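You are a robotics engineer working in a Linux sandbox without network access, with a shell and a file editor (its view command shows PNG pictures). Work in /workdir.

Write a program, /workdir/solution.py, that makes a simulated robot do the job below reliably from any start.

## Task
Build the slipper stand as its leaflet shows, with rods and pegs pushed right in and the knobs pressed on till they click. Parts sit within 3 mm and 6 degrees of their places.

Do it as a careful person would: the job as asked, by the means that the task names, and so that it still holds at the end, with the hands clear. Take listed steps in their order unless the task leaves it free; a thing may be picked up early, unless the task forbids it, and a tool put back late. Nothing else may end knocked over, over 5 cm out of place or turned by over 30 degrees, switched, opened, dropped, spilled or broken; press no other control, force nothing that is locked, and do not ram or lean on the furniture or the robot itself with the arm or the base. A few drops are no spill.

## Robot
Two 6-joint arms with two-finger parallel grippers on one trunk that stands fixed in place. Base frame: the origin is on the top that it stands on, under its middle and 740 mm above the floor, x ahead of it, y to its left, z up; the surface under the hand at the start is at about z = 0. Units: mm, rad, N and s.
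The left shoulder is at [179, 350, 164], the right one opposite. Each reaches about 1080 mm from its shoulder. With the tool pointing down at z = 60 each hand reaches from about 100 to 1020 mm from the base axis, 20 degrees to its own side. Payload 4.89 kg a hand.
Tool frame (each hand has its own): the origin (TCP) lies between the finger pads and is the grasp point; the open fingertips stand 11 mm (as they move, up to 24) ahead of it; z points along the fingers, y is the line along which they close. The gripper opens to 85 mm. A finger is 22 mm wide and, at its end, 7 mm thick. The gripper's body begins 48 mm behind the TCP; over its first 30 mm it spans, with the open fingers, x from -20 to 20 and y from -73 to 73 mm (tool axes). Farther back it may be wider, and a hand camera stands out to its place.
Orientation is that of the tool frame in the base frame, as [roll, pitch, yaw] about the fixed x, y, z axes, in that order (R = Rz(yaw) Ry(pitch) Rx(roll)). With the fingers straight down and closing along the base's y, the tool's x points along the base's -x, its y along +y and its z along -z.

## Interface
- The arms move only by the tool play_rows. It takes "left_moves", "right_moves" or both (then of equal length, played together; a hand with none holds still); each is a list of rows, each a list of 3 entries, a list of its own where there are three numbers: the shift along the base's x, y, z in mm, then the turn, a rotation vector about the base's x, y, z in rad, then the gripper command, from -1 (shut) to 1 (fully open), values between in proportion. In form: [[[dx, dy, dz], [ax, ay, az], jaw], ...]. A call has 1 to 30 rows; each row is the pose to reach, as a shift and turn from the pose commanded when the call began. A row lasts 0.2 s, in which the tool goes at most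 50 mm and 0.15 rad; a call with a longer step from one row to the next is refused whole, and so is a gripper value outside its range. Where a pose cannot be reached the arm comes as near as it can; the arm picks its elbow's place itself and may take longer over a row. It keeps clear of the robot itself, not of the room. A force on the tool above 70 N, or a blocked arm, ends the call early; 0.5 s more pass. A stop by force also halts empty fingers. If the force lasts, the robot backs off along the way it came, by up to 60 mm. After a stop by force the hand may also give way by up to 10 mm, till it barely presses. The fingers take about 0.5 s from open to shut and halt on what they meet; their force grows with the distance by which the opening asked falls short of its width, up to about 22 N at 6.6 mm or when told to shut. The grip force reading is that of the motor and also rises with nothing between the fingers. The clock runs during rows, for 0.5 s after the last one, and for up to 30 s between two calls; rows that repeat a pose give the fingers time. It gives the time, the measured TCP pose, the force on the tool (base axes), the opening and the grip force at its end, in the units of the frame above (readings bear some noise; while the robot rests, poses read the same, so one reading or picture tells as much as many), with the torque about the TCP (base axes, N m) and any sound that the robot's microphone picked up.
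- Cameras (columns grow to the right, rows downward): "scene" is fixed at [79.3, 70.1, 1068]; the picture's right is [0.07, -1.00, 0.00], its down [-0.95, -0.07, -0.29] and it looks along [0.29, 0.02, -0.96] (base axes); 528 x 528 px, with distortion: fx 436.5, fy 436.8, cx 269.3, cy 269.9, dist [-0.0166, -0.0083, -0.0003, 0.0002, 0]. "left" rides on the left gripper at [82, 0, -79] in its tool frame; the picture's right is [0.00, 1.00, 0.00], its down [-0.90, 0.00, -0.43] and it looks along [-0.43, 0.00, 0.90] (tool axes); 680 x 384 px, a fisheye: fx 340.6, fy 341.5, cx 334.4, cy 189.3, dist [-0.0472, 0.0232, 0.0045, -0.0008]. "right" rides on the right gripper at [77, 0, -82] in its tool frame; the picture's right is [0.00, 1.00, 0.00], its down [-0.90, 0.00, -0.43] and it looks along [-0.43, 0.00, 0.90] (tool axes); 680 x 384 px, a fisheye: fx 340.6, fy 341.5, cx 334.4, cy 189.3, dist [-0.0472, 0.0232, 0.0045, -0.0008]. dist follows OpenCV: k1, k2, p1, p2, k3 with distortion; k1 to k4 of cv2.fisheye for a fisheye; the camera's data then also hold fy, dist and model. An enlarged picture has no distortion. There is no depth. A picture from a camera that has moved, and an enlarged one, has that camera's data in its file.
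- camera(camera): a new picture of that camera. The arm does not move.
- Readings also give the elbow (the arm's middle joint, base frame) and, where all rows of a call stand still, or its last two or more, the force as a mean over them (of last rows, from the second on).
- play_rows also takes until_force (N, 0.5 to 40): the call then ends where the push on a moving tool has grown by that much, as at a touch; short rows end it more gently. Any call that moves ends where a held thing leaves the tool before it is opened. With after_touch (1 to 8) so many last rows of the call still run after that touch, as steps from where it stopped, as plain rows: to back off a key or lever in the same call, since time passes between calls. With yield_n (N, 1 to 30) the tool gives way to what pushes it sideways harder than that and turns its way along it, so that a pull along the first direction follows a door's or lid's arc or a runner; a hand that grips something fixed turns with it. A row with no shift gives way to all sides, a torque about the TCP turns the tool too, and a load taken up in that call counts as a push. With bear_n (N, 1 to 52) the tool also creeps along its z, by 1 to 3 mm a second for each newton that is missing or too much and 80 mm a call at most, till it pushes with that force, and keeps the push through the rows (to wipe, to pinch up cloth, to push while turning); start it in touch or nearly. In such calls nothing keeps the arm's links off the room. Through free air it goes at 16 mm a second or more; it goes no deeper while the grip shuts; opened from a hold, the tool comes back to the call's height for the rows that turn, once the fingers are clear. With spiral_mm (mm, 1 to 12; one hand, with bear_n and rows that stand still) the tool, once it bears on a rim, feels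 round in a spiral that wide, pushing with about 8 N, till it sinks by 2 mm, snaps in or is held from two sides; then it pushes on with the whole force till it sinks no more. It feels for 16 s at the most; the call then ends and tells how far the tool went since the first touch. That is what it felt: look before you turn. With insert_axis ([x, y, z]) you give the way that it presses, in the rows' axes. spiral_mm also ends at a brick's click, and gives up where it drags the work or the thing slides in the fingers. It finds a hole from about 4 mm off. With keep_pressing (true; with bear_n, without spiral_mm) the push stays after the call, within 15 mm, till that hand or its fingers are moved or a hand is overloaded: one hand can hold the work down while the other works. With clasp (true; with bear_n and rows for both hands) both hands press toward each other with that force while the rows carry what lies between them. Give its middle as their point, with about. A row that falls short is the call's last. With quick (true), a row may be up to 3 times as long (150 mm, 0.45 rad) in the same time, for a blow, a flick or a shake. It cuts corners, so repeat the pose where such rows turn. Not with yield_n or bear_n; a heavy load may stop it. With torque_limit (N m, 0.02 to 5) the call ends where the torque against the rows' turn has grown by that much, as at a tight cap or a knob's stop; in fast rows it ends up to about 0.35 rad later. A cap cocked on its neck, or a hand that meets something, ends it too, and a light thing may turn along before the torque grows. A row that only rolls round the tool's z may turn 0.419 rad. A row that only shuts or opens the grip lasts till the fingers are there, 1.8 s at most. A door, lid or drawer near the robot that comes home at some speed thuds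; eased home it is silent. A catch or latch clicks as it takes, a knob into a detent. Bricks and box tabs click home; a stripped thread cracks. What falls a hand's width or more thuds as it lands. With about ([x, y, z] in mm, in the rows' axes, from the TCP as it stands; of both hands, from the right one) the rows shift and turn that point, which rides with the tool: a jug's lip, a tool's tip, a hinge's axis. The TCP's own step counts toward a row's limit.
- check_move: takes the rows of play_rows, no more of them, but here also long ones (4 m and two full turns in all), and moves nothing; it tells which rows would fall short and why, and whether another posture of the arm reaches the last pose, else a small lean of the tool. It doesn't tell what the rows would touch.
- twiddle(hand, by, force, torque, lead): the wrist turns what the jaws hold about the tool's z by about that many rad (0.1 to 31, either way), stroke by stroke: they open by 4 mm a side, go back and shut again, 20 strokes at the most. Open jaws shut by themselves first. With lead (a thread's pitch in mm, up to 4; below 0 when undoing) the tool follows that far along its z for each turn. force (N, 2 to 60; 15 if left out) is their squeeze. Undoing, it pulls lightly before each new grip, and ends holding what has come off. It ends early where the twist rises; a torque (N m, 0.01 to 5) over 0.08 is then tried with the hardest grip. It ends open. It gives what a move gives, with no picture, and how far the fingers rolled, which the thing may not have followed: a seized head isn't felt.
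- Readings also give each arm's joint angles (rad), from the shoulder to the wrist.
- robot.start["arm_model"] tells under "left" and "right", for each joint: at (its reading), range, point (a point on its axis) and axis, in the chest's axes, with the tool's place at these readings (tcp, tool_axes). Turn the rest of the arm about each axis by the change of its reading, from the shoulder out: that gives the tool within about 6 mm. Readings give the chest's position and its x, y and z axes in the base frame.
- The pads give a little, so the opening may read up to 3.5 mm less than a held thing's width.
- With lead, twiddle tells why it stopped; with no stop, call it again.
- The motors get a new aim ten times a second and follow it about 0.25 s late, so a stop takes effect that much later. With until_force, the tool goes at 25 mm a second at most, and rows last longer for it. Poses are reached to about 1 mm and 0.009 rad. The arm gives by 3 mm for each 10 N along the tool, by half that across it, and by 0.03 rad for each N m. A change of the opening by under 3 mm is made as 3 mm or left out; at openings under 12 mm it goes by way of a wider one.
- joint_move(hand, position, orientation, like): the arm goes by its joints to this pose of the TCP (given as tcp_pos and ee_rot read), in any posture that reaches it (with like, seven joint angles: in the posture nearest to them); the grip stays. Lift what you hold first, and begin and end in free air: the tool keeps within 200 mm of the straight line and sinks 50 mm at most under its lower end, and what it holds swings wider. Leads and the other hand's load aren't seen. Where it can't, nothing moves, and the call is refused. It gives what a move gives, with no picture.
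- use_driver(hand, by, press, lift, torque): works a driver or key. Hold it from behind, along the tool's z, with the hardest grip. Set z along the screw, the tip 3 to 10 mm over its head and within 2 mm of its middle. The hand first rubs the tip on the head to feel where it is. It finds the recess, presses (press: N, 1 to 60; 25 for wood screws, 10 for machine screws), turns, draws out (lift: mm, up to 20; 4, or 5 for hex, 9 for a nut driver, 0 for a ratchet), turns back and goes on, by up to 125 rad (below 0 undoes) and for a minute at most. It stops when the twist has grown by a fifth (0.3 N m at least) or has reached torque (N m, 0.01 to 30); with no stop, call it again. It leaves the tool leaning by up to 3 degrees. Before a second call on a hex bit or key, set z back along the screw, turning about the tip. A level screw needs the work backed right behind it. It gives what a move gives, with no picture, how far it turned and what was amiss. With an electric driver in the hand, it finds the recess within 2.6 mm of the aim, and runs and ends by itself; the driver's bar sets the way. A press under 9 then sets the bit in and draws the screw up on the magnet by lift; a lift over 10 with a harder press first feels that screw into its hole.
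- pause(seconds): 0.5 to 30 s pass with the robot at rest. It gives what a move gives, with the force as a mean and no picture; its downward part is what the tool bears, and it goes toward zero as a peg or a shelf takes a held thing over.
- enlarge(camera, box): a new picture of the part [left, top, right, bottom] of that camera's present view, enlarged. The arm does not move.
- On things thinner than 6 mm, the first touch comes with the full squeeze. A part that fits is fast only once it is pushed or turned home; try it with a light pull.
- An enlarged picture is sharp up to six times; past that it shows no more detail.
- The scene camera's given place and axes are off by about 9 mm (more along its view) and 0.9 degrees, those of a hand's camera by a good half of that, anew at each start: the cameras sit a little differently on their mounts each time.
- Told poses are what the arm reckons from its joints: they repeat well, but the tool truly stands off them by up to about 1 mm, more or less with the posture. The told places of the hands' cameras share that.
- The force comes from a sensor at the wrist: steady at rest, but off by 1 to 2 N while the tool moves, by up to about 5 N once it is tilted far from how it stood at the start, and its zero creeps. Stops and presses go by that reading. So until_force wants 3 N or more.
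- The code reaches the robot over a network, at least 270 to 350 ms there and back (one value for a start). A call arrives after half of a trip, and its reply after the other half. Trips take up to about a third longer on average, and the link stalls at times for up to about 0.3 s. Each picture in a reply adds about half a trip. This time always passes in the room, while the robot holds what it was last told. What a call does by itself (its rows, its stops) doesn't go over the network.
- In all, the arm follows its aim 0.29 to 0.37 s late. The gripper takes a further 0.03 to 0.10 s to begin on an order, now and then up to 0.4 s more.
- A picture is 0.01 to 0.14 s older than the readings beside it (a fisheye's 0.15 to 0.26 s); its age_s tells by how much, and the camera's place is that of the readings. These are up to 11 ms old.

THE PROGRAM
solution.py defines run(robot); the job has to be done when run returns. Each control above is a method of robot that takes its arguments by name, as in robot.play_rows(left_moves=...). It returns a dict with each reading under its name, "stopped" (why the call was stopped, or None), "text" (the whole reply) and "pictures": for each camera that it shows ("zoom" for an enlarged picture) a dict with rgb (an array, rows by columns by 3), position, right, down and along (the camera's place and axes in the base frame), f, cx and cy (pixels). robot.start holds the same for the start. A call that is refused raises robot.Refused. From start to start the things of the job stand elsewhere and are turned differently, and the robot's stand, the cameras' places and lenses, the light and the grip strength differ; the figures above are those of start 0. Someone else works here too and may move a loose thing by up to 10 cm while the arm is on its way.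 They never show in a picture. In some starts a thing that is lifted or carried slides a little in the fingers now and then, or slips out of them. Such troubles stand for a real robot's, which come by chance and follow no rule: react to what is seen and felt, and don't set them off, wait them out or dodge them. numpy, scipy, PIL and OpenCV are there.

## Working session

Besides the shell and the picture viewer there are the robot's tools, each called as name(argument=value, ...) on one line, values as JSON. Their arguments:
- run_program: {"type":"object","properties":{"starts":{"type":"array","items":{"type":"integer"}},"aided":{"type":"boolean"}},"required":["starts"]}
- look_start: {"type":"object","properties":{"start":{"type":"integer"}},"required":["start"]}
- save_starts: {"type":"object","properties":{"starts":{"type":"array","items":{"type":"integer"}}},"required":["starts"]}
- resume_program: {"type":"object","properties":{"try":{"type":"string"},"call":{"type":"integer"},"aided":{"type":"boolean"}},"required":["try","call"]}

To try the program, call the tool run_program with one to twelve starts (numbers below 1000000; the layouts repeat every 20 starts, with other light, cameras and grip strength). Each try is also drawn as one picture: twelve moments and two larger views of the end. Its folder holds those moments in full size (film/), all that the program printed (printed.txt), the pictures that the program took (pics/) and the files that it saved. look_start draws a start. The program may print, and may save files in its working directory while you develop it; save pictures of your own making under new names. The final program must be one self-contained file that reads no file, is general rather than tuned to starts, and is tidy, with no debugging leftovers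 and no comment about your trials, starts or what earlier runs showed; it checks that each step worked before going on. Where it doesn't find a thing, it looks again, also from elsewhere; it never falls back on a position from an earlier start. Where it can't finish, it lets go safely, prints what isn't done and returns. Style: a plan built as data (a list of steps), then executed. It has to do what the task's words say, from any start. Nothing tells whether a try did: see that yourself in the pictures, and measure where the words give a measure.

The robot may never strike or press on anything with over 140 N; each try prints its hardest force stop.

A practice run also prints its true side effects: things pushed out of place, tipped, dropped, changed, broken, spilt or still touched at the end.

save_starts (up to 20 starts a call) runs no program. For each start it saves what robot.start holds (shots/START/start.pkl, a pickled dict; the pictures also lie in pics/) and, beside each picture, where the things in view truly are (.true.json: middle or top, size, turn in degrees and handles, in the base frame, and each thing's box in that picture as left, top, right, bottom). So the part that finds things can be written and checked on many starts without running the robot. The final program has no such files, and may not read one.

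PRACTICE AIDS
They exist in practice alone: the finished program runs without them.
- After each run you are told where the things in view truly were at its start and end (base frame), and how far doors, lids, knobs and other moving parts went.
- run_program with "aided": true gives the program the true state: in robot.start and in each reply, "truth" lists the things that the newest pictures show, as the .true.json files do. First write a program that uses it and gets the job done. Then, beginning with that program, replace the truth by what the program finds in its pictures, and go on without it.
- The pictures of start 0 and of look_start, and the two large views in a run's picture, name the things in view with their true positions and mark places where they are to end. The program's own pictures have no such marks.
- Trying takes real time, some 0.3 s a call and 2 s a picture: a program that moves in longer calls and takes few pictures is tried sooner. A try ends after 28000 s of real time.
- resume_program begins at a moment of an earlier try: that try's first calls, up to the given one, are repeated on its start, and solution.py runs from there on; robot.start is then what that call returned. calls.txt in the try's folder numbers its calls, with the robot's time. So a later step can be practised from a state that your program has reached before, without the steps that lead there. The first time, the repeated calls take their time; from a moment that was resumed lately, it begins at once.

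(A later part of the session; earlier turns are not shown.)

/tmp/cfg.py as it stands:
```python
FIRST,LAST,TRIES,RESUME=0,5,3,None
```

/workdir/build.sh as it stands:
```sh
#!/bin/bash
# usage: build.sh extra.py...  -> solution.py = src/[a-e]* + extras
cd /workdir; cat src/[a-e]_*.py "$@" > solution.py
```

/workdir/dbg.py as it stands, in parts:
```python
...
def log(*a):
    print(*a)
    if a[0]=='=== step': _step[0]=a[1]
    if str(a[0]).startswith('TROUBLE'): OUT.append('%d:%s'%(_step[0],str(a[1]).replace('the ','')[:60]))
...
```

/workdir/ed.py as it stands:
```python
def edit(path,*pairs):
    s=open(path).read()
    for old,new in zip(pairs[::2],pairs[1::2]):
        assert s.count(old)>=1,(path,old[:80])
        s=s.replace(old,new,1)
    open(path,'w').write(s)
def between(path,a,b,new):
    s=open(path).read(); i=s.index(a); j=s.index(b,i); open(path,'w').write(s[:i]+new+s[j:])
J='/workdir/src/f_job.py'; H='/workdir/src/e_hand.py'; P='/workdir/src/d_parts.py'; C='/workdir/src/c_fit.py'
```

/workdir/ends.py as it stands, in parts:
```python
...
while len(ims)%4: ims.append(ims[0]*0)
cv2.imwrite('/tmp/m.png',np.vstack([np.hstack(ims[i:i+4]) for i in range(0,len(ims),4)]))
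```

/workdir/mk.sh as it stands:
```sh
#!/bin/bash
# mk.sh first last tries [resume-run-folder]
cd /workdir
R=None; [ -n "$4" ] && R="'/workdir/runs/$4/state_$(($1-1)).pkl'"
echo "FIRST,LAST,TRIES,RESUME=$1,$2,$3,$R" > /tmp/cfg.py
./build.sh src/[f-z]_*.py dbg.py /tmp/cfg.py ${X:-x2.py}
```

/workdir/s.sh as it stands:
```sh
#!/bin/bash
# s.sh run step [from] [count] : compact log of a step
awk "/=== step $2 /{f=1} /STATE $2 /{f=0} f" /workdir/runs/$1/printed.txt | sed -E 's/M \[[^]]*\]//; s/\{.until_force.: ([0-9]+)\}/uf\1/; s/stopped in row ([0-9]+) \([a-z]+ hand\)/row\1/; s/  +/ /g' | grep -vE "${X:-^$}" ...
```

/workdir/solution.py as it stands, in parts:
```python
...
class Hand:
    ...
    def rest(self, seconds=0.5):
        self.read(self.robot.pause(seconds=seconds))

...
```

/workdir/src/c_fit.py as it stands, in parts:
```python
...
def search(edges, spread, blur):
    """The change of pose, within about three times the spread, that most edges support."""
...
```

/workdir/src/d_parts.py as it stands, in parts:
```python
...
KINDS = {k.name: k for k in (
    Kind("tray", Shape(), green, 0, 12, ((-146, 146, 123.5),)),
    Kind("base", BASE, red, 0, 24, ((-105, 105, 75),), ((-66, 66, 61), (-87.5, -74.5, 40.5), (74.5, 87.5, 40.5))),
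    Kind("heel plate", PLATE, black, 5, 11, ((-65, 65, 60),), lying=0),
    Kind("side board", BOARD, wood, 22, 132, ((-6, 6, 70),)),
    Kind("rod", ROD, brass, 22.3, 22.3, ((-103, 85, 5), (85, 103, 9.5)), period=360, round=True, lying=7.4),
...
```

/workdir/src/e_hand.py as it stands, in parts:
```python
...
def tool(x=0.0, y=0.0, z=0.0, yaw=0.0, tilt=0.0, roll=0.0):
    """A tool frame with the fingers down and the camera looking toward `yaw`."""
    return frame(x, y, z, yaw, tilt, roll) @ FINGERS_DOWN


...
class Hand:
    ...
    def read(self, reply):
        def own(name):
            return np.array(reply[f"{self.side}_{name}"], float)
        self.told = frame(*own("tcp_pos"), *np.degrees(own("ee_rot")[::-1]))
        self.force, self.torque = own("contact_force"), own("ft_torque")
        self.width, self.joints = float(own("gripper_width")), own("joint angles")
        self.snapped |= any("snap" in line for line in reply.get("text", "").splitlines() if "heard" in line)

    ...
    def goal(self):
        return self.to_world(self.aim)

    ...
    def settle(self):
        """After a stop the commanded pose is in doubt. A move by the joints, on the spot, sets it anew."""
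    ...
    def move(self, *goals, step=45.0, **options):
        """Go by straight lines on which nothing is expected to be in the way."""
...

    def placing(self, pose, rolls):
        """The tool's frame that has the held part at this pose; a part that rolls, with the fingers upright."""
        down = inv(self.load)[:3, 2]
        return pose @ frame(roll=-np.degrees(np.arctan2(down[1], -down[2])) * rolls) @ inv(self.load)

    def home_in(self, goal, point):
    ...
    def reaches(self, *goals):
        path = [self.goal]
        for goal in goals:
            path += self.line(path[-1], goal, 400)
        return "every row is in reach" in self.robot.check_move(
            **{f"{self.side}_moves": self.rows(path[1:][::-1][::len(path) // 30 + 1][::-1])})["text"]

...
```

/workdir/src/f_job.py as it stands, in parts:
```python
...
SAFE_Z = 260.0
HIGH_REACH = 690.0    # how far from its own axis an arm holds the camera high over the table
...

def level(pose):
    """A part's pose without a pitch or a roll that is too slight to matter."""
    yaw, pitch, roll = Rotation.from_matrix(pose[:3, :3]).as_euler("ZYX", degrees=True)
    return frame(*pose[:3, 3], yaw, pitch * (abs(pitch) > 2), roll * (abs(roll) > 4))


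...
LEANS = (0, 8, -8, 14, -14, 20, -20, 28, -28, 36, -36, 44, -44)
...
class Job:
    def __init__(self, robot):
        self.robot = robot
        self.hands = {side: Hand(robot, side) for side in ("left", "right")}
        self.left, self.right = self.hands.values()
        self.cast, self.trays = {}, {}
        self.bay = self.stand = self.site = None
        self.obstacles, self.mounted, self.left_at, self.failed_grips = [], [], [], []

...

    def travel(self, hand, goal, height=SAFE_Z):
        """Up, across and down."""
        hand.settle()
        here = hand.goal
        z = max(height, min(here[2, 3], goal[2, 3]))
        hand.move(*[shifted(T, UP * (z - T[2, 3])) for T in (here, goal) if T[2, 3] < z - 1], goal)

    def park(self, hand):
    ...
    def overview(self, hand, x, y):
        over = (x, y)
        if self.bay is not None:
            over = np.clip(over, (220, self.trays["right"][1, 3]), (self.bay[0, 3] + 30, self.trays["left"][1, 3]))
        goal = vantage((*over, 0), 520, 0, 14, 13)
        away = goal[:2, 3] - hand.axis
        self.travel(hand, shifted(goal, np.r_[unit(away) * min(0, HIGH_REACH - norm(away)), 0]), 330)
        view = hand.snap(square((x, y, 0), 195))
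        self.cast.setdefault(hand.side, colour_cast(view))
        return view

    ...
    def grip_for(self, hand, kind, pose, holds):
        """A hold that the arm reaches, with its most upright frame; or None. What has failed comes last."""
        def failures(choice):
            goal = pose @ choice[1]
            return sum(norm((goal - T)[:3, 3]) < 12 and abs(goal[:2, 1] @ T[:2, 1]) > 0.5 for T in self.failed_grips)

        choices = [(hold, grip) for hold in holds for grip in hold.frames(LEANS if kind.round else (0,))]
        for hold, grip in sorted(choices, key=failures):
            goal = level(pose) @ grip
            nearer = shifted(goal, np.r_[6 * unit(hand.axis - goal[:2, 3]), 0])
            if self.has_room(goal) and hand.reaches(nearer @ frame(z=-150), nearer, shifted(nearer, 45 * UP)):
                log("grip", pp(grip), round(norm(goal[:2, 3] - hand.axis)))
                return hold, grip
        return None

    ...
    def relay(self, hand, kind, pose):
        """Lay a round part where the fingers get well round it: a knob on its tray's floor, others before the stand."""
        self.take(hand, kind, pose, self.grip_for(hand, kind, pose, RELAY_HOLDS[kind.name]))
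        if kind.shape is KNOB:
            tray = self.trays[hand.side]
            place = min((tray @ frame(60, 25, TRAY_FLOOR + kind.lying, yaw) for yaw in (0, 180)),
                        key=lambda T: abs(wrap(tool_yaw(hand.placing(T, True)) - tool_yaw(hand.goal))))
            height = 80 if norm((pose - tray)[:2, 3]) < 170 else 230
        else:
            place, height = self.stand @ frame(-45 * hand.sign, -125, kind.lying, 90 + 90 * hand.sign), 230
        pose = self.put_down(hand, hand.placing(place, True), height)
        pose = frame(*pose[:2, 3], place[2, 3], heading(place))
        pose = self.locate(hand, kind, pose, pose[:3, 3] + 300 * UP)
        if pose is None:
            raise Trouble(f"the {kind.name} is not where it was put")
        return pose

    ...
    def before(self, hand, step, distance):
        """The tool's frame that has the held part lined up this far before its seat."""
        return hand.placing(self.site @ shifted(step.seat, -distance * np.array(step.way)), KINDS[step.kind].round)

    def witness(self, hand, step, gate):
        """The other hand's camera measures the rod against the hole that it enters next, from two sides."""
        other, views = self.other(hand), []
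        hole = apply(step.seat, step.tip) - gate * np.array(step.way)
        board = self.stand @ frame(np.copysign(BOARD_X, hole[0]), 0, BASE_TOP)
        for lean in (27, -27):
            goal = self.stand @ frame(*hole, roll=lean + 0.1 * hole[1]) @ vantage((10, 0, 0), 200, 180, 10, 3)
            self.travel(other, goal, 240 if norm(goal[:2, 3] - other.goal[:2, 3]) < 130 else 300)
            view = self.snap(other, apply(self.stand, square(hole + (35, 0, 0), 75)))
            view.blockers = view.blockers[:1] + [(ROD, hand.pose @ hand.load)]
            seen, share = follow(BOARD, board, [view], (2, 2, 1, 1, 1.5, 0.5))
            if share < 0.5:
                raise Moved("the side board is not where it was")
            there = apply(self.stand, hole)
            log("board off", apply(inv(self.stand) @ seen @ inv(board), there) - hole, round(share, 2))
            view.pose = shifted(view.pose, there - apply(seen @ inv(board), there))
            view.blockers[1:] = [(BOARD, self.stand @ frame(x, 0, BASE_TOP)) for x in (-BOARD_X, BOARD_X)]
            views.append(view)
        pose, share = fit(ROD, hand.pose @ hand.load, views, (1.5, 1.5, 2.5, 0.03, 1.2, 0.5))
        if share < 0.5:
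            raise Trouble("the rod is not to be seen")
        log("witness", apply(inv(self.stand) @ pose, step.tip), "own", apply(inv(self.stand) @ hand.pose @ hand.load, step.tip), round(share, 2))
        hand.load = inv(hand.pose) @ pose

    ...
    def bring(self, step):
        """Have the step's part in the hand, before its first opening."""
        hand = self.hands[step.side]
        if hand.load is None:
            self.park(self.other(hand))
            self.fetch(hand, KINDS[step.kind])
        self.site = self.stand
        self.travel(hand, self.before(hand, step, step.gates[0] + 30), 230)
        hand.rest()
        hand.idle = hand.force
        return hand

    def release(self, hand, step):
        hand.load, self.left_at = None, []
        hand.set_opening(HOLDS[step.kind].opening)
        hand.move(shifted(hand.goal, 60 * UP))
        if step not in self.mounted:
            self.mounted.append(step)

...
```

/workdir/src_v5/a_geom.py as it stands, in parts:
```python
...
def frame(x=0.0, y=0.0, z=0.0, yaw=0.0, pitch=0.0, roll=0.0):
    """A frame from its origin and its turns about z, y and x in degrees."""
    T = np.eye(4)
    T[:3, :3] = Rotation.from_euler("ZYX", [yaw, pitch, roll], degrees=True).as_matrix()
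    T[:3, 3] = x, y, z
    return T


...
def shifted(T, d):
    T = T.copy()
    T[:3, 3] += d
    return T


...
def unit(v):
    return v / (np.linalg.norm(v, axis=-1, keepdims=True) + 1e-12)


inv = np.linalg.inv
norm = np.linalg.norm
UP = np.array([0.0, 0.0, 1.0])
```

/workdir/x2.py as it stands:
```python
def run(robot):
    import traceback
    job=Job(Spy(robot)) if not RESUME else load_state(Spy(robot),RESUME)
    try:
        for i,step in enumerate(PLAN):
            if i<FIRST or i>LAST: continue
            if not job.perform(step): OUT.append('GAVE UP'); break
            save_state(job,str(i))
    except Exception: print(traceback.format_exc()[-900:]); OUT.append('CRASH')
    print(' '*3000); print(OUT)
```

```bash
cd /workdir && python - <<'E'
from ed import *
edit(H,'''    def placing(self, pose, rolls):
        """The tool's frame that has the held part at this pose; a part that rolls, with the fingers upright."""
        down = inv(self.load)[:3, 2]
        return pose @ frame(roll=-np.degrees(np.arctan2(down[1], -down[2])) * rolls) @ inv(self.load)
''','''    def placing(self, pose, lean=None):
        """The tool's frame that has the held part at this pose; a round one, rolled till the fingers lean so."""
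        down = inv(self.load)[:3, 2]
        roll = 0 if lean is None else lean - np.degrees(np.arctan2(down[1], -down[2]))
        return pose @ frame(roll=roll) @ inv(self.load)

    def nearer(self, goal, by):
        """A frame moved toward the arm's own axis, where its reach ends."""
        return shifted(goal, np.r_[by * unit(self.axis - goal[:2, 3]), 0])
''')
edit(J,'''    def travel(self, hand, goal, height=SAFE_Z):
        """Up, across and down."""
        hand.settle()
        here = hand.goal
        z = max(height, min(here[2, 3], goal[2, 3]))
        hand.move(*[shifted(T, UP * (z - T[2, 3])) for T in (here, goal) if T[2, 3] < z - 1], goal)
''','''    def travel(self, hand, goal, height=SAFE_Z):
        hand.settle()
        hand.move(*arch(hand.goal, goal, height))
''','''def level(pose):''','''def arch(start, goal, height):
    """Frames that lead up, across and down."""
    z = max(height, min(start[2, 3], goal[2, 3]))
    return [shifted(T, UP * (z - T[2, 3])) for T in (start, goal) if T[2, 3] < z - 1] + [goal]


def level(pose):''','''        away = goal[:2, 3] - hand.axis
        self.travel(hand, shifted(goal, np.r_[unit(away) * min(0, HIGH_REACH - norm(away)), 0]), 330)
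''','''        self.travel(hand, hand.nearer(goal, max(0, norm(goal[:2, 3] - hand.axis) - HIGH_REACH)), 330)
''','''            nearer = shifted(goal, np.r_[6 * unit(hand.axis - goal[:2, 3]), 0])
''','''            nearer = hand.nearer(goal, 6)
''','hand.placing(T, True)','hand.placing(T, 0)','hand.placing(place, True)','hand.placing(place, 0)',
'''        return hand.placing(self.site @ shifted(step.seat, -distance * np.array(step.way)), KINDS[step.kind].round)
''','''        return hand.placing(self.site @ shifted(step.seat, -distance * np.array(step.way)), self.lean)
''','''        self.bay = self.stand = self.site = None
''','''        self.bay = self.stand = self.site = self.lean = None
''','''        self.site = self.stand
        self.travel(hand, self.before(hand, step, step.gates[0] + 30), 230)
''','''        self.site = self.stand
        for lean in LEANS[:7] if KINDS[step.kind].round else [None]:
            self.lean = lean
            start = self.before(hand, step, step.gates[0] + 30)
            if hand.reaches(*arch(hand.goal, hand.nearer(start, 10), 230)):
                break
        else:
            self.lean = 0 if KINDS[step.kind].round else None
            start = self.before(hand, step, step.gates[0] + 30)
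        log("lean", self.lean, round(norm(start[:2, 3] - hand.axis)))
        self.travel(hand, start, 230)
''')
E
grep -n "def bring" -A24 src/f_job.py
```

```text
690:    def bring(self, step):
691-        """Have the step's part in the hand, before its first opening."""
692-        hand = self.hands[step.side]
693-        if hand.load is None:
694-            self.park(self.other(hand))
695-            self.fetch(hand, KINDS[step.kind])
696-        self.site = self.stand
697-        for lean in LEANS[:7] if KINDS[step.kind].round else [None]:
698-            self.lean = lean
699-            start = self.before(hand, step, step.gates[0] + 30)
700-            if hand.reaches(*arch(hand.goal, hand.nearer(start, 10), 230)):
701-                break
702-        else:
703-            self.lean = 0 if KINDS[step.kind].round else None
704-            start = self.before(hand, step, step.gates[0] + 30)
705-        log("lean", self.lean, round(norm(start[:2, 3] - hand.axis)))
706-        self.travel(hand, start, 230)
707-        hand.rest()
708-        hand.idle = hand.force
709-        return hand
710-
711-    def release(self, hand, step):
712-        hand.load, self.left_at = None, []
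713-        hand.set_opening(HOLDS[step.kind].opening)
714-        hand.move(shifted(hand.goal, 60 * UP))
```

```bash
cd /workdir && python - <<'E'
from ed import *
between(J,'''        self.site = self.stand
        for lean in''','''        hand.rest()
        hand.idle''','''        self.site, distance = self.stand, step.gates[0] + 30
        self.lean = self.lean_for(hand, step, distance) if KINDS[step.kind].round else None
        log("lean", self.lean, round(norm(self.before(hand, step, distance)[:2, 3] - hand.axis)))
        self.travel(hand, self.before(hand, step, distance), 230)
''')
edit(J,'''    def witness(self, hand, step, gate):''','''    def lean_for(self, hand, step, distance):
        """The least lean of the fingers with which the arm brings a round part this far before its seat."""
        pose = self.site @ shifted(step.seat, -distance * np.array(step.way))
        return next((lean for lean in LEANS[:7]
                     if hand.reaches(*arch(hand.goal, hand.nearer(hand.placing(pose, lean), 10), 230))), 0)

    def witness(self, hand, step, gate):''')
E
grep -n "def bring" -A16 src/f_job.py
cat > x6.py <<'E'
_slide=Job.slide_base
def slide_base(self,hand,place):
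    if not hasattr(self,'_p'): self._p=place@frame(0,-28,0,-4)
    return _slide(self,hand,self._p)
Job.slide_base=slide_base
E
cat x2.py >> x6.py; X=x6.py ./mk.sh 0 14 3; python -m py_compile solution.py
```

```text
696:    def bring(self, step):
697-        """Have the step's part in the hand, before its first opening."""
698-        hand = self.hands[step.side]
699-        if hand.load is None:
700-            self.park(self.other(hand))
701-            self.fetch(hand, KINDS[step.kind])
702-        self.site, distance = self.stand, step.gates[0] + 30
703-        self.lean = self.lean_for(hand, step, distance) if KINDS[step.kind].round else None
704-        log("lean", self.lean, round(norm(self.before(hand, step, distance)[:2, 3] - hand.axis)))
705-        self.travel(hand, self.before(hand, step, distance), 230)
706-        hand.rest()
707-        hand.idle = hand.force
708-        return hand
709-
710-    def release(self, hand, step):
711-        hand.load, self.left_at = None, []
712-        hand.set_opening(HOLDS[step.kind].opening)
```

run_program(starts=[74,94,69])

```text
start 74: the program ran to its end; ended at 467 s after 339 calls; force stops 0; side effects: stand rod1 is still touched; picture: runs/044_start74/film.png
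truly, at the start (base frame, mm): slipper stand base middle [186.0, -14.0, 12.0], turned -102.0 degrees; heel plate middle [313.0, 254.0, 20.0], turned -90.0 degrees; cross rail middle [319.0, -295.0, 19.0], turned 90.0 degrees; slipper sign middle [361.0, -256.0, 22.0], turned -90.0 degrees; side board middle [307.0, 427.0, 86.0], turned -90.0 degrees; brass rod middle [180.0, -318.0, 22.0], turned 0.0 degrees; locking peg middle [188.0, 234.0, 22.0], turned -179.0 degrees; side board middle [307.0, 366.0, 86.0], turned -90.0 degrees; brass rod middle [225.0, -318.0, 22.0], turned 0.0 degrees; locking peg middle [361.0, -396.0, 22.0], turned -172.0 degrees; rod knob middle [188.0, 397.0, 22.0], turned 0.0 degrees; rod knob middle [188.0, 327.0, 22.0], turned 0.0 degrees; slipper stand leaflet middle [495.0, 0.0, 133.0], turned -90.0 degrees; rod tray middle [273.0, -316.0, 10.0], turned -90.0 degrees; blue plug middle [471.0, -697.0, 8.0], turned -90.0 degrees
truly, at the end (base frame, mm): slipper stand base middle [260.0, 1.0, 12.0], turned -94.0 degrees; heel plate middle [260.0, 1.0, 33.0], turned -94.0 degrees; cross rail middle [319.0, -294.0, 19.0], turned 90.0 degrees; slipper sign middle [361.0, -256.0, 22.0], turned -90.0 degrees; side board middle [265.0, 82.0, 88.0], turned -94.0 degrees; brass rod middle [312.0, -5.0, 116.0], turned -4.0 degrees; locking peg middle [188.0, 234.0, 22.0], turned -180.0 degrees; side board middle [254.0, -75.0, 88.0], turned -94.0 degrees; brass rod middle [194.0, -224.0, 217.0], turned 176.0 degrees; locking peg middle [361.0, -396.0, 22.0], turned -179.0 degrees; rod knob middle [189.0, 397.0, 22.0], turned 0.0 degrees; rod knob middle [188.0, 327.0, 22.0], turned 0.0 degrees; rod tray middle [273.0, -316.0, 10.0],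 turned -90.0 degrees; board tray middle [272.0, 315.0, 11.0], turned -90.0 degrees; slipper stand leaflet middle [495.0, 0.0, 133.0], turned -90.0 degrees
                                                                                                                                                                                                                                                                                                                                                                                                                                                                                                                                                                                                                                                                                                                                                                                                                                                                                                                                                                                                                                                                                                                                                                                                                                                                                                                                                                                                                                                                                                                                                                                                                                                                                                                                                                                                                                                                                                                                                                                                                                                                                                                                                                                             
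['5:right hand was stopped: out of reach', '5:it found no way there; nothing moved', '5:right hand was stopped: out of reach', '5:it found no way there; nothing moved', '5:right hand was stopped: out of reach', '5:it found no way there; nothing moved', '5:right hand was stopped: out of reach', '5:it found no way there; nothing moved', '5:right hand was stopped: out of reach', 'GAVE UP']

start 94: the program ran to its end; ended at 600 s after 425 calls; force stops 0; side effects: none; picture: runs/044_start94/film.png
truly, at the start (base frame, mm): slipper stand base middle [186.0, -14.0, 12.0], turned -102.0 degrees; heel plate middle [313.0, 254.0, 20.0], turned -90.0 degrees; cross rail middle [319.0, -295.0, 19.0], turned 90.0 degrees; slipper sign middle [361.0, -256.0, 22.0], turned -90.0 degrees; side board middle [307.0, 427.0, 86.0], turned -90.0 degrees; brass rod middle [180.0, -318.0, 22.0], turned 0.0 degrees; locking peg middle [188.0, 234.0, 22.0], turned -179.0 degrees; side board middle [307.0, 366.0, 86.0], turned -90.0 degrees; brass rod middle [225.0, -318.0, 22.0], turned 0.0 degrees; locking peg middle [361.0, -396.0, 22.0], turned -172.0 degrees; rod knob middle [188.0, 397.0, 22.0], turned 0.0 degrees; rod knob middle [188.0, 327.0, 22.0], turned 0.0 degrees; slipper stand leaflet middle [495.0, 0.0, 133.0], turned -90.0 degrees; rod tray middle [273.0, -316.0, 10.0], turned -90.0 degrees; blue plug middle [471.0, -697.0, 8.0], turned -90.0 degrees
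truly, at the end (base frame, mm): slipper stand base middle [253.0, 0.0, 12.0], turned -93.0 degrees; heel plate middle [252.0, 0.0, 33.0], turned -93.0 degrees; cross rail middle [320.0, -294.0, 19.0], turned 90.0 degrees; slipper sign middle [361.0, -255.0, 22.0], turned -90.0 degrees; side board middle [257.0, 81.0, 88.0], turned -93.0 degrees; brass rod middle [307.0, -6.0, 115.0], turned -3.0 degrees; locking peg middle [188.0, 234.0, 22.0], turned -180.0 degrees; side board middle [249.0, -81.0, 88.0], turned -94.0 degrees; brass rod middle [225.0, -318.0, 22.0], turned 0.0 degrees; locking peg middle [360.0, -395.0, 22.0], turned -180.0 degrees; rod knob middle [188.0, 397.0, 22.0], turned 0.0 degrees; rod knob middle [188.0, 327.0, 22.0], turned 0.0 degrees; board tray middle [272.0, 315.0, 11.0], turned -90.0 degrees; rod tray middle [273.0, -316.0, 10.0], turned -90.0 degrees; slipper stand leaflet middle [495.0, 0.0, 133.0], turned -90.0 degrees
                                                                                                                                                                                                                                                                                                                                                                                                                                                                                                                                                                                                                                                                                                                                                                                                                                                                                                                                                                                                                                                                                                                                                                                                                                                                                                                                                                                                                                                                                   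                                                                                                                                                                                                                                                                                                                                                                                                                                                                                                                                                                                                                                                                                                                                                                                                                                        
['5:right hand was stopped: out of reach', '5:right hand was stopped: out of reach', '5:right hand was stopped: out of reach', '5:it found no way there; nothing moved', '5:right hand was stopped: out of reach', '5:right hand was stopped: out of reach', 'GAVE UP']

start 69: the program ran to its end; ended at 1010 s after 597 calls; force stops 0; side effects: none; picture: runs/044_start69/film.png
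truly, at the start (base frame, mm): slipper stand base middle [225.0, 122.0, 12.0], turned -42.0 degrees; heel plate middle [342.0, 364.0, 20.0], turned -91.0 degrees; cross rail middle [314.0, -206.0, 20.0], turned -91.0 degrees; slipper sign middle [384.0, -147.0, 22.0], turned -91.0 degrees; side board middle [339.0, 536.0, 86.0], turned -91.0 degrees; brass rod middle [203.0, -207.0, 22.0], turned -1.0 degrees; locking peg middle [217.0, 345.0, 22.0], turned 180.0 degrees; side board middle [339.0, 476.0, 86.0], turned -91.0 degrees; brass rod middle [248.0, -208.0, 22.0], turned -1.0 degrees; locking peg middle [383.0, -287.0, 22.0], turned -172.0 degrees; rod knob middle [220.0, 508.0, 22.0], turned 0.0 degrees; rod knob middle [219.0, 438.0, 22.0], turned 0.0 degrees; slipper stand leaflet middle [521.0, 107.0, 133.0], turned -91.0 degrees; rod tray middle [296.0, -206.0, 10.0], turned -91.0 degrees; board tray middle [303.0, 424.0, 11.0], turned -91.0 degrees
truly, at the end (base frame, mm): slipper stand base middle [296.0, 106.0, 12.0], turned -96.0 degrees; heel plate middle [296.0, 105.0, 33.0], turned -96.0 degrees; cross rail middle [296.0, 105.0, 141.0], turned -96.0 degrees; slipper sign middle [296.0, 106.0, 155.0], turned -96.0 degrees; side board middle [304.0, 186.0, 88.0], turned -96.0 degrees; brass rod middle [349.0, 98.0, 115.0], turned 173.0 degrees; locking peg middle [306.0, 195.0, 152.0], turned -6.0 degrees; side board middle [287.0, 25.0, 88.0], turned -96.0 degrees; brass rod middle [242.0, 109.0, 115.0], turned 173.0 degrees; locking peg middle [287.0, 16.0, 152.0], turned -6.0 degrees; rod knob middle [254.0, 211.0, 115.0], turned 173.0 degrees; rod knob middle [361.0, 200.0, 115.0], turned 173.0 degrees; board tray middle [304.0, 424.0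, 11.0], turned -91.0 degrees; rod tray middle [295.0, -206.0, 10.0], turned -91.0 degrees; slipper stand leaflet middle [521.0, 107.0, 133.0], turned -91.0 degrees
                                                                                                                                                                                                                                                                                                                                                                                                                                                                                                                                                                                                                                                                                                                                                                                                                                                                                                                                                                                                                                                                                                                                                                                                                                                                                                                                                                                                                                                                                                                                                                                                                                                                                                                                                                                                                                                                                                                                                                                                                                                                                                                                                                                                                                                                                                                           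                                                                                                                                                                                                                                                                     
[]
```

```bash
cd /workdir; X='fit|found' W=330 ./s.sh 044_start74 5 1 32; echo; X='fit|found' W=330 ./s.sh 044_start94 5 1 22; grep -h "^lean" runs/044_start69/printed.txt | tr '\n' ';'
```

```text
=== step 5 front rod
 #255 r n9 [344.3, -306.0, 422.9] F [-0.1, 1.0, 0.2] w 85.2 
 #257 r n5 [287.6, -318.4, 245.7] F [-0.3, 0.2, 1.0] w 85.2 
 #259 r n6 [338.2, -264.7, 216.9] F [-0.3, 0.2, 0.5] w 85.2 
grip (96.0 4.5 12.4|y-0.0 p0.0 r160.0) 169
 #268 r n16 [243.8, -414.4, 76.6] F [0.2, 0.3, 0.7] w 32.4 
 #270 r n1 [239.5, -413.5, 63.0] F [0.1, 0.1, 1.3] w 32.4 
 #271 r n6 uf5 [229.6, -413.6, 34.1] F [0.2, 0.8, 1.5] w 32.4 
 #273 r n3 [229.6, -413.6, 34.2] F [0.7, 0.7, 1.2] w 18.3 
width 18.3 force [0.7 0.7 1.2]
 #274 r n4 [228.7, -413.2, 74.0] F [-0.2, -0.4, -1.3] w 18.3 
width 18.3 force [-0.1 -0.3 -1.2] [ 0.01 -0.02 0. ] load (-96.3 0.0 13.6|y0.0 p0.0 r-160.0)
 #276 r n2 [256.1, -413.6, 148.9] F [0.1, 0.3, -0.3] w 18.3 
lean 0 164
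 #284 r n9 [188.3, -320.4, 229.4] F [0.0, 0.0, -0.9] w 18.3 right hand out of reach, approached as far as the arm can: row 6 (row 6: the arm would meet the robot's body; short by 12.0 mm and 0.035 rad)
front rod: the right hand was stopped: out of reach
TROUBLE the right hand was stopped: out of reach
=== step 5 front rod
lean 0 164
settle False [0.1 0. 0. ]
 #296 r n7 [189.0, -321.5, 230.3] F [0.3, 0.3, -0.9] w 18.3 right hand out of reach, approached as far as the arm can: row 1 (row 1: the arm would meet the robot's body; short by 32.0 mm and 0.105 rad)
front rod: the right hand was stopped: out of reach
TROUBLE in recovery the right hand was stopped: out of reach
=== step 5 front rod
lean 0 164
settle False [0. 0. 0.]
=== step 5 front rod
lean 0 164
 #313 r n4 [188.5, -320.3, 229.6] F [0.5, -0.1, -0.8] w 18.3 right hand out of reach, approached as far as the arm can: row 1 (row 1: the arm would meet the robot's body; short by 12.0 mm and 0.035 rad)
front rod: the right hand was stopped: out of reach
TROUBLE the right hand was stopped: out of reach
settle False [0. 0. 0.]

=== step 5 front rod
 #259 r n9 [336.2, -318.5, 423.0] F [0.2, -0.5, 0.1] w 85.2 
 #261 r n5 [287.5, -317.8, 245.0] F [0.2, -0.8, 0.2] w 85.2 
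 #263 r n6 [338.5, -265.2, 217.5] F [0.1, -2.9, 0.3] w 85.2 
grip (96.0 4.5 12.4|y-0.0 p0.0 r160.0) 170
 #272 r n16 [245.0, -414.1, 76.5] F [0.4, -1.2, 0.5] w 31.5 
 #274 r n1 [240.0, -412.9, 62.0] F [0.1, -0.9, 0.2] w 31.5 
 #275 r n6 uf5 [230.0, -412.5, 34.0] F [0.5, -0.6, 1.3] w 31.5 
 #277 r n3 [229.9, -412.5, 34.1] F [-0.1, -1.2, 0.7] w 18.3 
width 18.3 force [-0.1 -1.2 0.7]
 #278 r n4 [229.5, -412.5, 73.2] F [0.5, -1.2, -0.8] w 18.3 
width 18.3 force [ 0.6 -1.4 -1.1] [ 0.16 0.11 -0.1 ] load (-95.8 0.0 13.8|y0.0 p0.0 r-160.0)
 #280 r n2 [256.9, -412.9, 148.3] F [0.2, -1.3, -1.4] w 18.3 
lean 0 162
 #288 r n8 [193.9, -330.2, 230.0] F [0.1, -0.5, -0.7] w 18.3 right hand out of reach, approached as far as the arm can: row 5 (row 5: the arm would meet the robot's body; short by 22.0 mm and 0.07 rad)
front rod: the right hand was stopped: out of reach
TROUBLE the right hand was stopped: out of reach
=== step 5 front rod
lean 0 162
settle False [ 0.1 0. -0.2]
 #299 r n4 [194.0, -330.2, 229.8] F [0.0, -0.3, -0.4] w 18.3 right hand out of reach, approached as far as the arm can: row 1 (row 1: the arm would meet the robot's body; short by 22.0 mm and 0.07 rad)
front rod: the right hand was stopped: out of reach
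lean None 392;lean None 455;lean None 337;lean 0 328;lean 0 263;lean 0 349;lean 0 254;lean None 576;lean 0 433;lean 0 298;lean None 575;
```

```bash
cd /workdir; cat > x7.py <<'E'
def run(robot):
    job=Job(robot); h=job.right
    h.move(tool(380,-330,300)); h.move(tool(340,-320,200,90))
    for yaw in (90,):
      for z in (130,160,190,230,260):
        row=[]
        for lean in (0,14,-14,28,-28):
            def ok(x):
                g=frame(x,-320,z,-90)@frame(roll=lean)@tool(0,0,0,180)
                return h.reaches(shifted(g,(150,0,0)),g)
            lo,hi=100,300
            if not ok(hi): row.append(None); continue
            for _ in range(5):
                m=(lo+hi)/2
                if ok(m): hi=m
                else: lo=m
            row.append(round(hi))
        print(z,row)
E
X=x7.py ./mk.sh 0 14 3
```

```text
(no output)
```

run_program(starts=[14])

```text
start 14: the program ran to its end; ended at 57 s after 147 calls; force stops 0; side effects: none; picture: runs/045_start14/film.png
truly, at the start (base frame, mm): slipper stand base middle [186.0, -14.0, 12.0], turned -102.0 degrees; heel plate middle [313.0, 254.0, 20.0], turned -90.0 degrees; cross rail middle [319.0, -295.0, 19.0], turned 90.0 degrees; slipper sign middle [361.0, -256.0, 22.0], turned -90.0 degrees; side board middle [307.0, 427.0, 86.0], turned -90.0 degrees; brass rod middle [180.0, -318.0, 22.0], turned 0.0 degrees; locking peg middle [188.0, 234.0, 22.0], turned -179.0 degrees; side board middle [307.0, 366.0, 86.0], turned -90.0 degrees; brass rod middle [225.0, -318.0, 22.0], turned 0.0 degrees; locking peg middle [361.0, -396.0, 22.0], turned -172.0 degrees; rod knob middle [188.0, 397.0, 22.0], turned 0.0 degrees; rod knob middle [188.0, 327.0, 22.0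], turned 0.0 degrees; slipper stand leaflet middle [495.0, 0.0, 133.0], turned -90.0 degrees; rod tray middle [273.0, -316.0, 10.0], turned -90.0 degrees
truly, at the end (base frame, mm): slipper stand base middle [186.0, -14.0, 12.0], turned -102.0 degrees; heel plate middle [313.0, 254.0, 20.0], turned -90.0 degrees; cross rail middle [319.0, -295.0, 19.0], turned 90.0 degrees; slipper sign middle [361.0, -256.0, 22.0], turned -90.0 degrees; side board middle [307.0, 427.0, 86.0], turned -90.0 degrees; brass rod middle [180.0, -318.0, 22.0], turned 0.0 degrees; locking peg middle [188.0, 234.0, 22.0], turned -179.0 degrees; side board middle [307.0, 366.0, 86.0], turned -90.0 degrees; brass rod middle [225.0, -318.0, 22.0], turned 0.0 degrees; locking peg middle [361.0, -396.0, 22.0], turned -172.0 degrees; rod knob middle [188.0, 397.0, 22.0], turned 0.0 degrees; rod knob middle [188.0, 327.0, 22.0], turned 0.0 degrees; rod tray middle [273.0, -316.0, 10.0], turned -90.0 degrees; slipper stand leaflet middle [495.0, 0.0, 133.0], turned -90.0 degrees; blue plug middle [471.0, -697.0, 8.0], turned -90.0 degrees
130 [250, 269, 225, None, 212]
160 [244, 262, 219, 288, 212]
190 [225, 256, 212, 281, 200]
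230 [206, 231, 181, 269, 162]
260 [162, 212, 112, 262, 106]
```

```bash
cd /workdir; python - <<'E'
import cv2,glob,numpy as np
fs=sorted(glob.glob('runs/041_start62/film/*.png'))
ims=[]
for f in fs[:12]:
    im=cv2.imread(f); h,w=im.shape[:2]; im=im[int(h*.25):int(h*.8),int(w*.2):int(w*.75)]; im=cv2.resize(im,(300,300)); cv2.putText(im,f.split('_')[-1][:-4],(5,22),0,0.7,(0,255,0),2); ims.append(im)
cv2.imwrite('/tmp/m.png',np.vstack([np.hstack(ims[i:i+4]) for i in (0,4)]))
E
for d in runs/036_* runs/037_* runs/039_*; do python - $d <<'E'
import sys,re
t=open(sys.argv[1]+'/printed.txt').read()
sl=re.findall(r'^slid \((\S+) (\S+) \S+\|y(\S+) .*? for \((\S+) (\S+) \S+\|y(\S+) ',t,re.M)
if not sl: sys.exit()
tgt=list(map(float,sl[-1][3:]))
def first(step):
    s=t.split('=== step %d '%step)
    if len(s)<2: return None
    m=re.search(r'BASE~? \((\S+) (\S+) \S+\|y(\S+) .*\) (0\.[6-9]\d|1\.00)',s[1]); 
    return m and '%4.0f %4.0f %4.0f'%tuple(float(m.group(i+1))-tgt[i] for i in range(3))
print(sys.argv[1][5:], '|'.join(str(first(k)) for k in (1,4,6,8,14)))
E
done
```

```text
036_start23   -4   -0    4|  -6    2    3|  -6    1    3|  -6    2    3|  -6    2    3
036_start24   -3    1   -2|  -2   -0   -2|  -3    0   -2|  -2    0   -2|  -2   -0   -2
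036_start25   -2   -0   -0|  -3   -0   -0|  -3   -0   -0|  -2   -0   -0|  -3   -0   -0
036_start26    3    0   -3|   2    0   -3|   2    0   -3|   2    0   -3|   2    0   -3
036_start27   -4   -1    1|  -3   -1    1|  -3   -1    1|  -3   -1    1|  -3   -1    1
036_start28    1    1   -2|   2    1   -2|None|   2    1   -2|   2    1   -2
036_start29    1   -0   -4|   1   -1   -4|   1   -1   -4|   1   -1   -5|None
036_start30   -6    0    1|  -9    3    2| -10    4    2|  -9    3    2|  -9    3    2
036_start31    1   -0    4|   2    1    4|   1    0    4|   2    1    4|   2    0    4
036_start32   -3   -0   -2|  -4   -1   -2|  -3   -0   -2|  -3   -0   -2|  -3   -1   -2
036_start33   -8   -0    0|  -8   -0   -0|  -8    0   -0|  -8    0   -0|  -8   -0   -0
036_start34   -3   -0    1|  -3   -0    1|  -3   -0    1|  -3    0    1|  -3    0    1
037_start20    1    2   -3|   1    2   -3|   0    2   -3|   1    2   -3|   1    2   -3
037_start21   -4    1    0|  -4   -0    0|  -4    0    0|  -4   -0    0|  -4   -0    0
037_start22  -16    2    9| -19   -1   10| -19   -1    9| -19   -0   10| -18   -1   10
037_start35   -7   -0   -0|  -7   -0   -0|  -7   -1   -0|  -7   -0   -0|  -7   -1   -0
037_start36   -7   -1   -2|  -7    0   -2|  -7    0   -2|  -7    1   -2|  -7    0   -2
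037_start37   -3    0   -0|  -3    1   -0|  -3    0   -0|  -3    0   -0|  -3    0   -0
037_start38   -5   -0    1|  -6   -1    1|  -5   -1    1|  -5   -1    1|  -5   -1    1
037_start39    0   -2    2|   0   -1    2|   0   -1    2|   0   -1    2|   0   -1    2
037_start45   -2    2   -0|  -5    1   -0|  -5    1   -0|  -5    1   -0|  -5    1   -0
037_start48   -2    1   -0|  -1    0   -0|  -2   -0   -1|  -2   -0   -1|  -1    0   -0
037_start49    1    0   -1|   1   -0   -2|   0   -0   -2|   1   -0   -2|   1   -0   -2
037_start54   -3   -1    0|  -3   -1    0|  -3   -1    0|  -3   -1    0|  -3   -1    0
039_start40 None|   2   -2   -3|   1   -1   -3|   2   -2   -3|   2   -2   -3
039_start41   -4   -1   -0|  -3   -1   -0|  -4   -1   -0|  -3   -1   -0|  -4   -1   -0
039_start42   -8    0    3|  -9    2    1|  -8    2    1|  -8    3    2|  -9    2    2
039_start43 None|   0    1    1|  -0    0    1|   1    1    1|   0    1    0
039_start44    4   -0   -2|   4   -1   -2|   4   -1   -2|   4   -0   -2|   4   -1   -2
039_start46    3   -0   -3|   4   -1   -3|   4   -1   -3|   4   -1   -3|   3   -1   -3
039_start47   -2   -1    1|  -2   -2    1|  -3   -1    1|  -2   -1    1|  -2   -1    1
039_start50   -6   -0    1|  -6   -0    1|  -6   -1    1|  -6   -0    1|  -6   -1    1
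039_start51   10    0    7|   9    0    7|   9   -0    7|   9   -0    7|   9    0    7
039_start52   -4    0   -1|  -4   -0   -1|  -4    0   -1|  -4   -0   -1|  -4   -0   -1
039_start53   -5   -2    3|  -9   -1    3|  -9   -1    3|  -9   -0    3|  -8   -1    3
039_start55 None|  -4    0    1|  -4   -0    0|  -4   -0    0|  -5   -0    1
```

View /tmp/m.png

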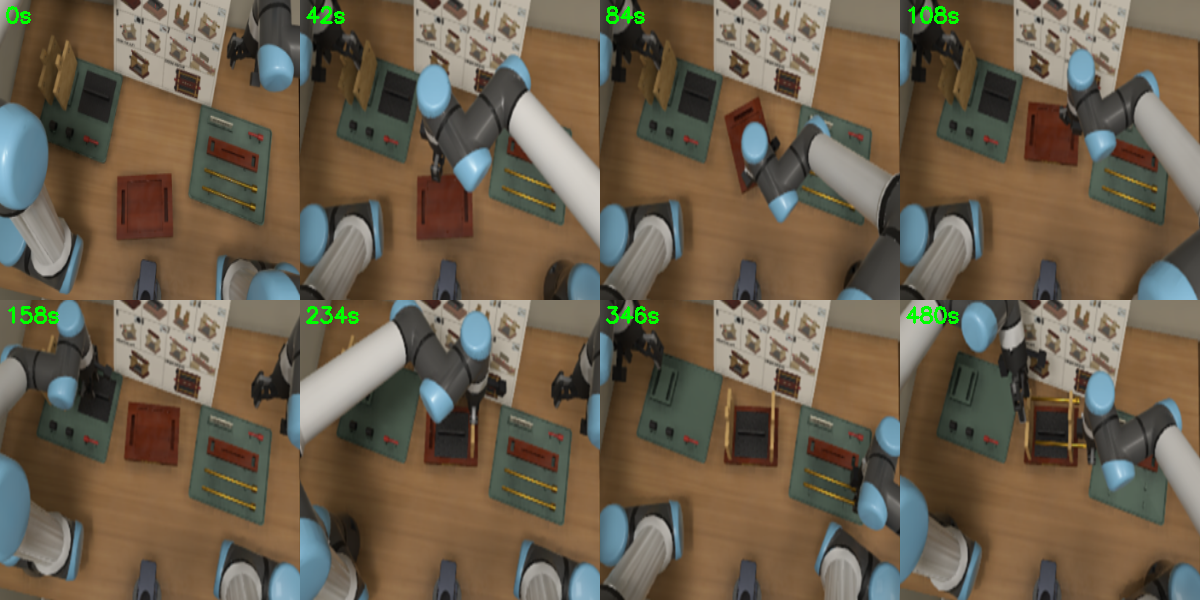

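```bash
cd /workdir; for r in 037_start22 039_start51 036_start33; do echo == $r; awk '/=== step 0 /{f=1} /STATE 0 /{f=0} f' runs/$r/printed.txt | grep -v "fit" | awk '/^slid/{n=NR} {a[NR]=$0} END{for(i=n-9;i<=n+3;i++) print a[i]}' | sed -E 's/\{.until_force.: ([0-9]+)\}/uf\1/; s/  +/ /g; s/ p-?0.0 r-?0.0//g' | cut -c1-170; done
```

```text
== 037_start22
slid (357.3 44.0 0.0|y-113.5) for (359.2 43.1 0.0|y-114.3) held (97.2 -8.8 41.7|y108.7 p-0.5 r-179.8)
 #50 r n3 uf25 [341.1, -52.6, 41.9] F [0.7, 1.1, 0.9] M [-0.08, -0.24, -0.72] w 25.7 
slid (360.6 43.0 0.0|y-96.5) for (359.2 43.1 0.0|y-96.0) held (97.3 -9.3 41.7|y109.2 p-0.5 r-179.8)
 #52 r n4 uf25 [384.2, -57.5, 41.9] F [-5.1, 1.0, 6.6] M [0.02, -0.08, -0.51] w 18.5 
slid (376.6 39.9 0.0|y-80.1) for (403.9 38.4 0.0|y-96.0) held (97.2 -8.9 41.7|y93.3 p-0.5 r-179.8)
 #54 r n2 uf25 [384.0, -57.3, 41.9] F [-3.1, -0.2, 1.7] M [0.11, 0.2, 0.8] w 21.6 
slid (378.0 40.4 0.0|y-81.0) for (403.9 38.4 0.0|y-96.0) held (97.6 -8.4 41.7|y78.4 p-0.5 r-179.8)
 #56 r n2 uf25 [383.4, -57.7, 41.9] F [-4.9, 2.5, 0.5] M [-0.26, 0.21, 0.83] w 25.7 
settle True [-2. 0.09 0.2 ]
slid (386.7 40.5 0.0|y-87.3) for (403.9 38.4 0.0|y-96.0) held (97.9 -7.9 41.9|y71.7 p-0.0 r-179.9)
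 #59 r n3 [389.4, -56.8, 42.3] F [-6.2, -3.5, 1.2] M [-0.07, 0.23, 0.12] w 17.5 
 #60 r n3 [389.5, -56.8, 42.3] F [0.2, 0.6, 0.4] M [-0.12, 0.03, 0.0] w 23.3 
 #61 r n2 [391.5, -55.9, 102.3] F [-0.1, -0.7, -0.4] M [0.09, -0.02, -0.03] w 23.3 
== 039_start51
slid (331.8 69.7 0.0|y-111.1) for (342.0 67.0 0.0|y-104.8) held (-97.4 1.3 42.7|y-78.2 p0.0 r180.0)
 #37 r n3 uf25 [343.0, 164.1, 42.6] F [-2.7, -0.2, -0.3] M [-0.11, 0.0, -0.92] w 24.3 
slid (332.1 67.9 0.0|y-95.8) for (342.0 67.0 0.0|y-90.0) held (-97.0 1.3 42.7|y-72.3 p0.0 r180.0)
 #39 r n4 uf25 [385.9, 163.6, 42.5] F [-7.7, -2.3, -0.6] M [0.13, 0.19, -0.82] w 19.6 
settle True [-2.43 -0.45 -0.22]
slid (399.1 67.8 0.0|y-79.4) for (387.0 67.0 0.0|y-90.0) held (-96.6 4.6 42.5|y-84.3 p-0.7 r179.9)
 #42 r n2 uf25 [391.4, 163.7, 42.3] F [-0.4, 1.0, -0.1] M [-0.2, 0.13, 0.84] w 18.1 
slid (399.6 67.1 0.0|y-81.7) for (387.0 67.0 0.0|y-90.0) held (-96.6 6.1 42.5|y-92.6 p-0.7 r179.9)
 #44 r n2 uf25 [393.3, 163.7, 42.4] F [2.2, 0.2, -0.6] M [0.17, -0.21, 0.95] w 20.3 
slid (398.3 67.1 0.0|y-83.7) for (387.0 67.0 0.0|y-90.0) held (-96.5 5.4 42.5|y-98.9 p-0.7 r179.9)
 #46 r n2 [389.6, 163.0, 42.6] F [5.6, 2.3, -1.1] M [-0.07, 0.08, 0.6] w 17.7 
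 #47 r n3 [389.2, 163.0, 42.6] F [0.4, -0.4, -0.6] M [0.07, 0.07, 0.02] w 23.2 
 #48 r n2 [387.7, 162.9, 102.4] F [0.1, -0.6, -0.1] M [0.11, 0.01, -0.04] w 23.2 
== 036_start33
slid (331.4 19.1 0.0|y-89.4) for (337.0 19.0 0.0|y-90.0) held (96.8 3.9 41.7|y-92.8 p-0.8 r179.8)
 #37 r n1 uf25 [343.6, -77.9, 41.2] F [-8.5, -0.2, 0.6] M [0.04, -0.03, 0.62] w 18.8 
settle True [-2.26 -0.07 -0.5 ]
slid (335.7 18.5 0.0|y-88.6) for (342.0 19.0 0.0|y-90.0) held (96.6 5.5 41.2|y-93.0 p-1.2 r179.9)
 #40 r n1 uf25 [344.7, -77.8, 41.3] F [-9.5, -2.2, 2.7] M [-0.06, 0.05, 0.63] w 18.8 
settle True [-2.84 -0.19 0.1 ]
slid (336.3 18.5 0.0|y-88.6) for (342.0 19.0 0.0|y-90.0) held (96.5 6.1 41.3|y-93.1 p-1.7 r-180.0)
 #43 r n1 uf25 [344.9, -77.8, 41.2] F [-8.9, -1.5, 2.7] M [-0.11, 0.09, 0.65] w 18.8 
settle True [-3.16 -0.34 -0.1 ]
slid (336.2 18.7 0.0|y-88.7) for (342.0 19.0 0.0|y-90.0) held (96.7 6.5 41.2|y-93.1 p-2.1 r-179.9)
 #46 r n1 [339.2, -78.1, 41.4] F [3.5, -2.1, 0.1] M [0.02, 0.05, -0.51] w 17.6 
 #47 r n3 [339.0, -78.5, 41.5] F [-0.7, -2.1, 0.6] M [-0.03, -0.03, -0.01] w 23.2 
 #48 r n2 [338.2, -77.3, 102.7] F [-0.6, 0.3, -0.1] M [-0.05, -0.08, -0.02] w 23.2 
```

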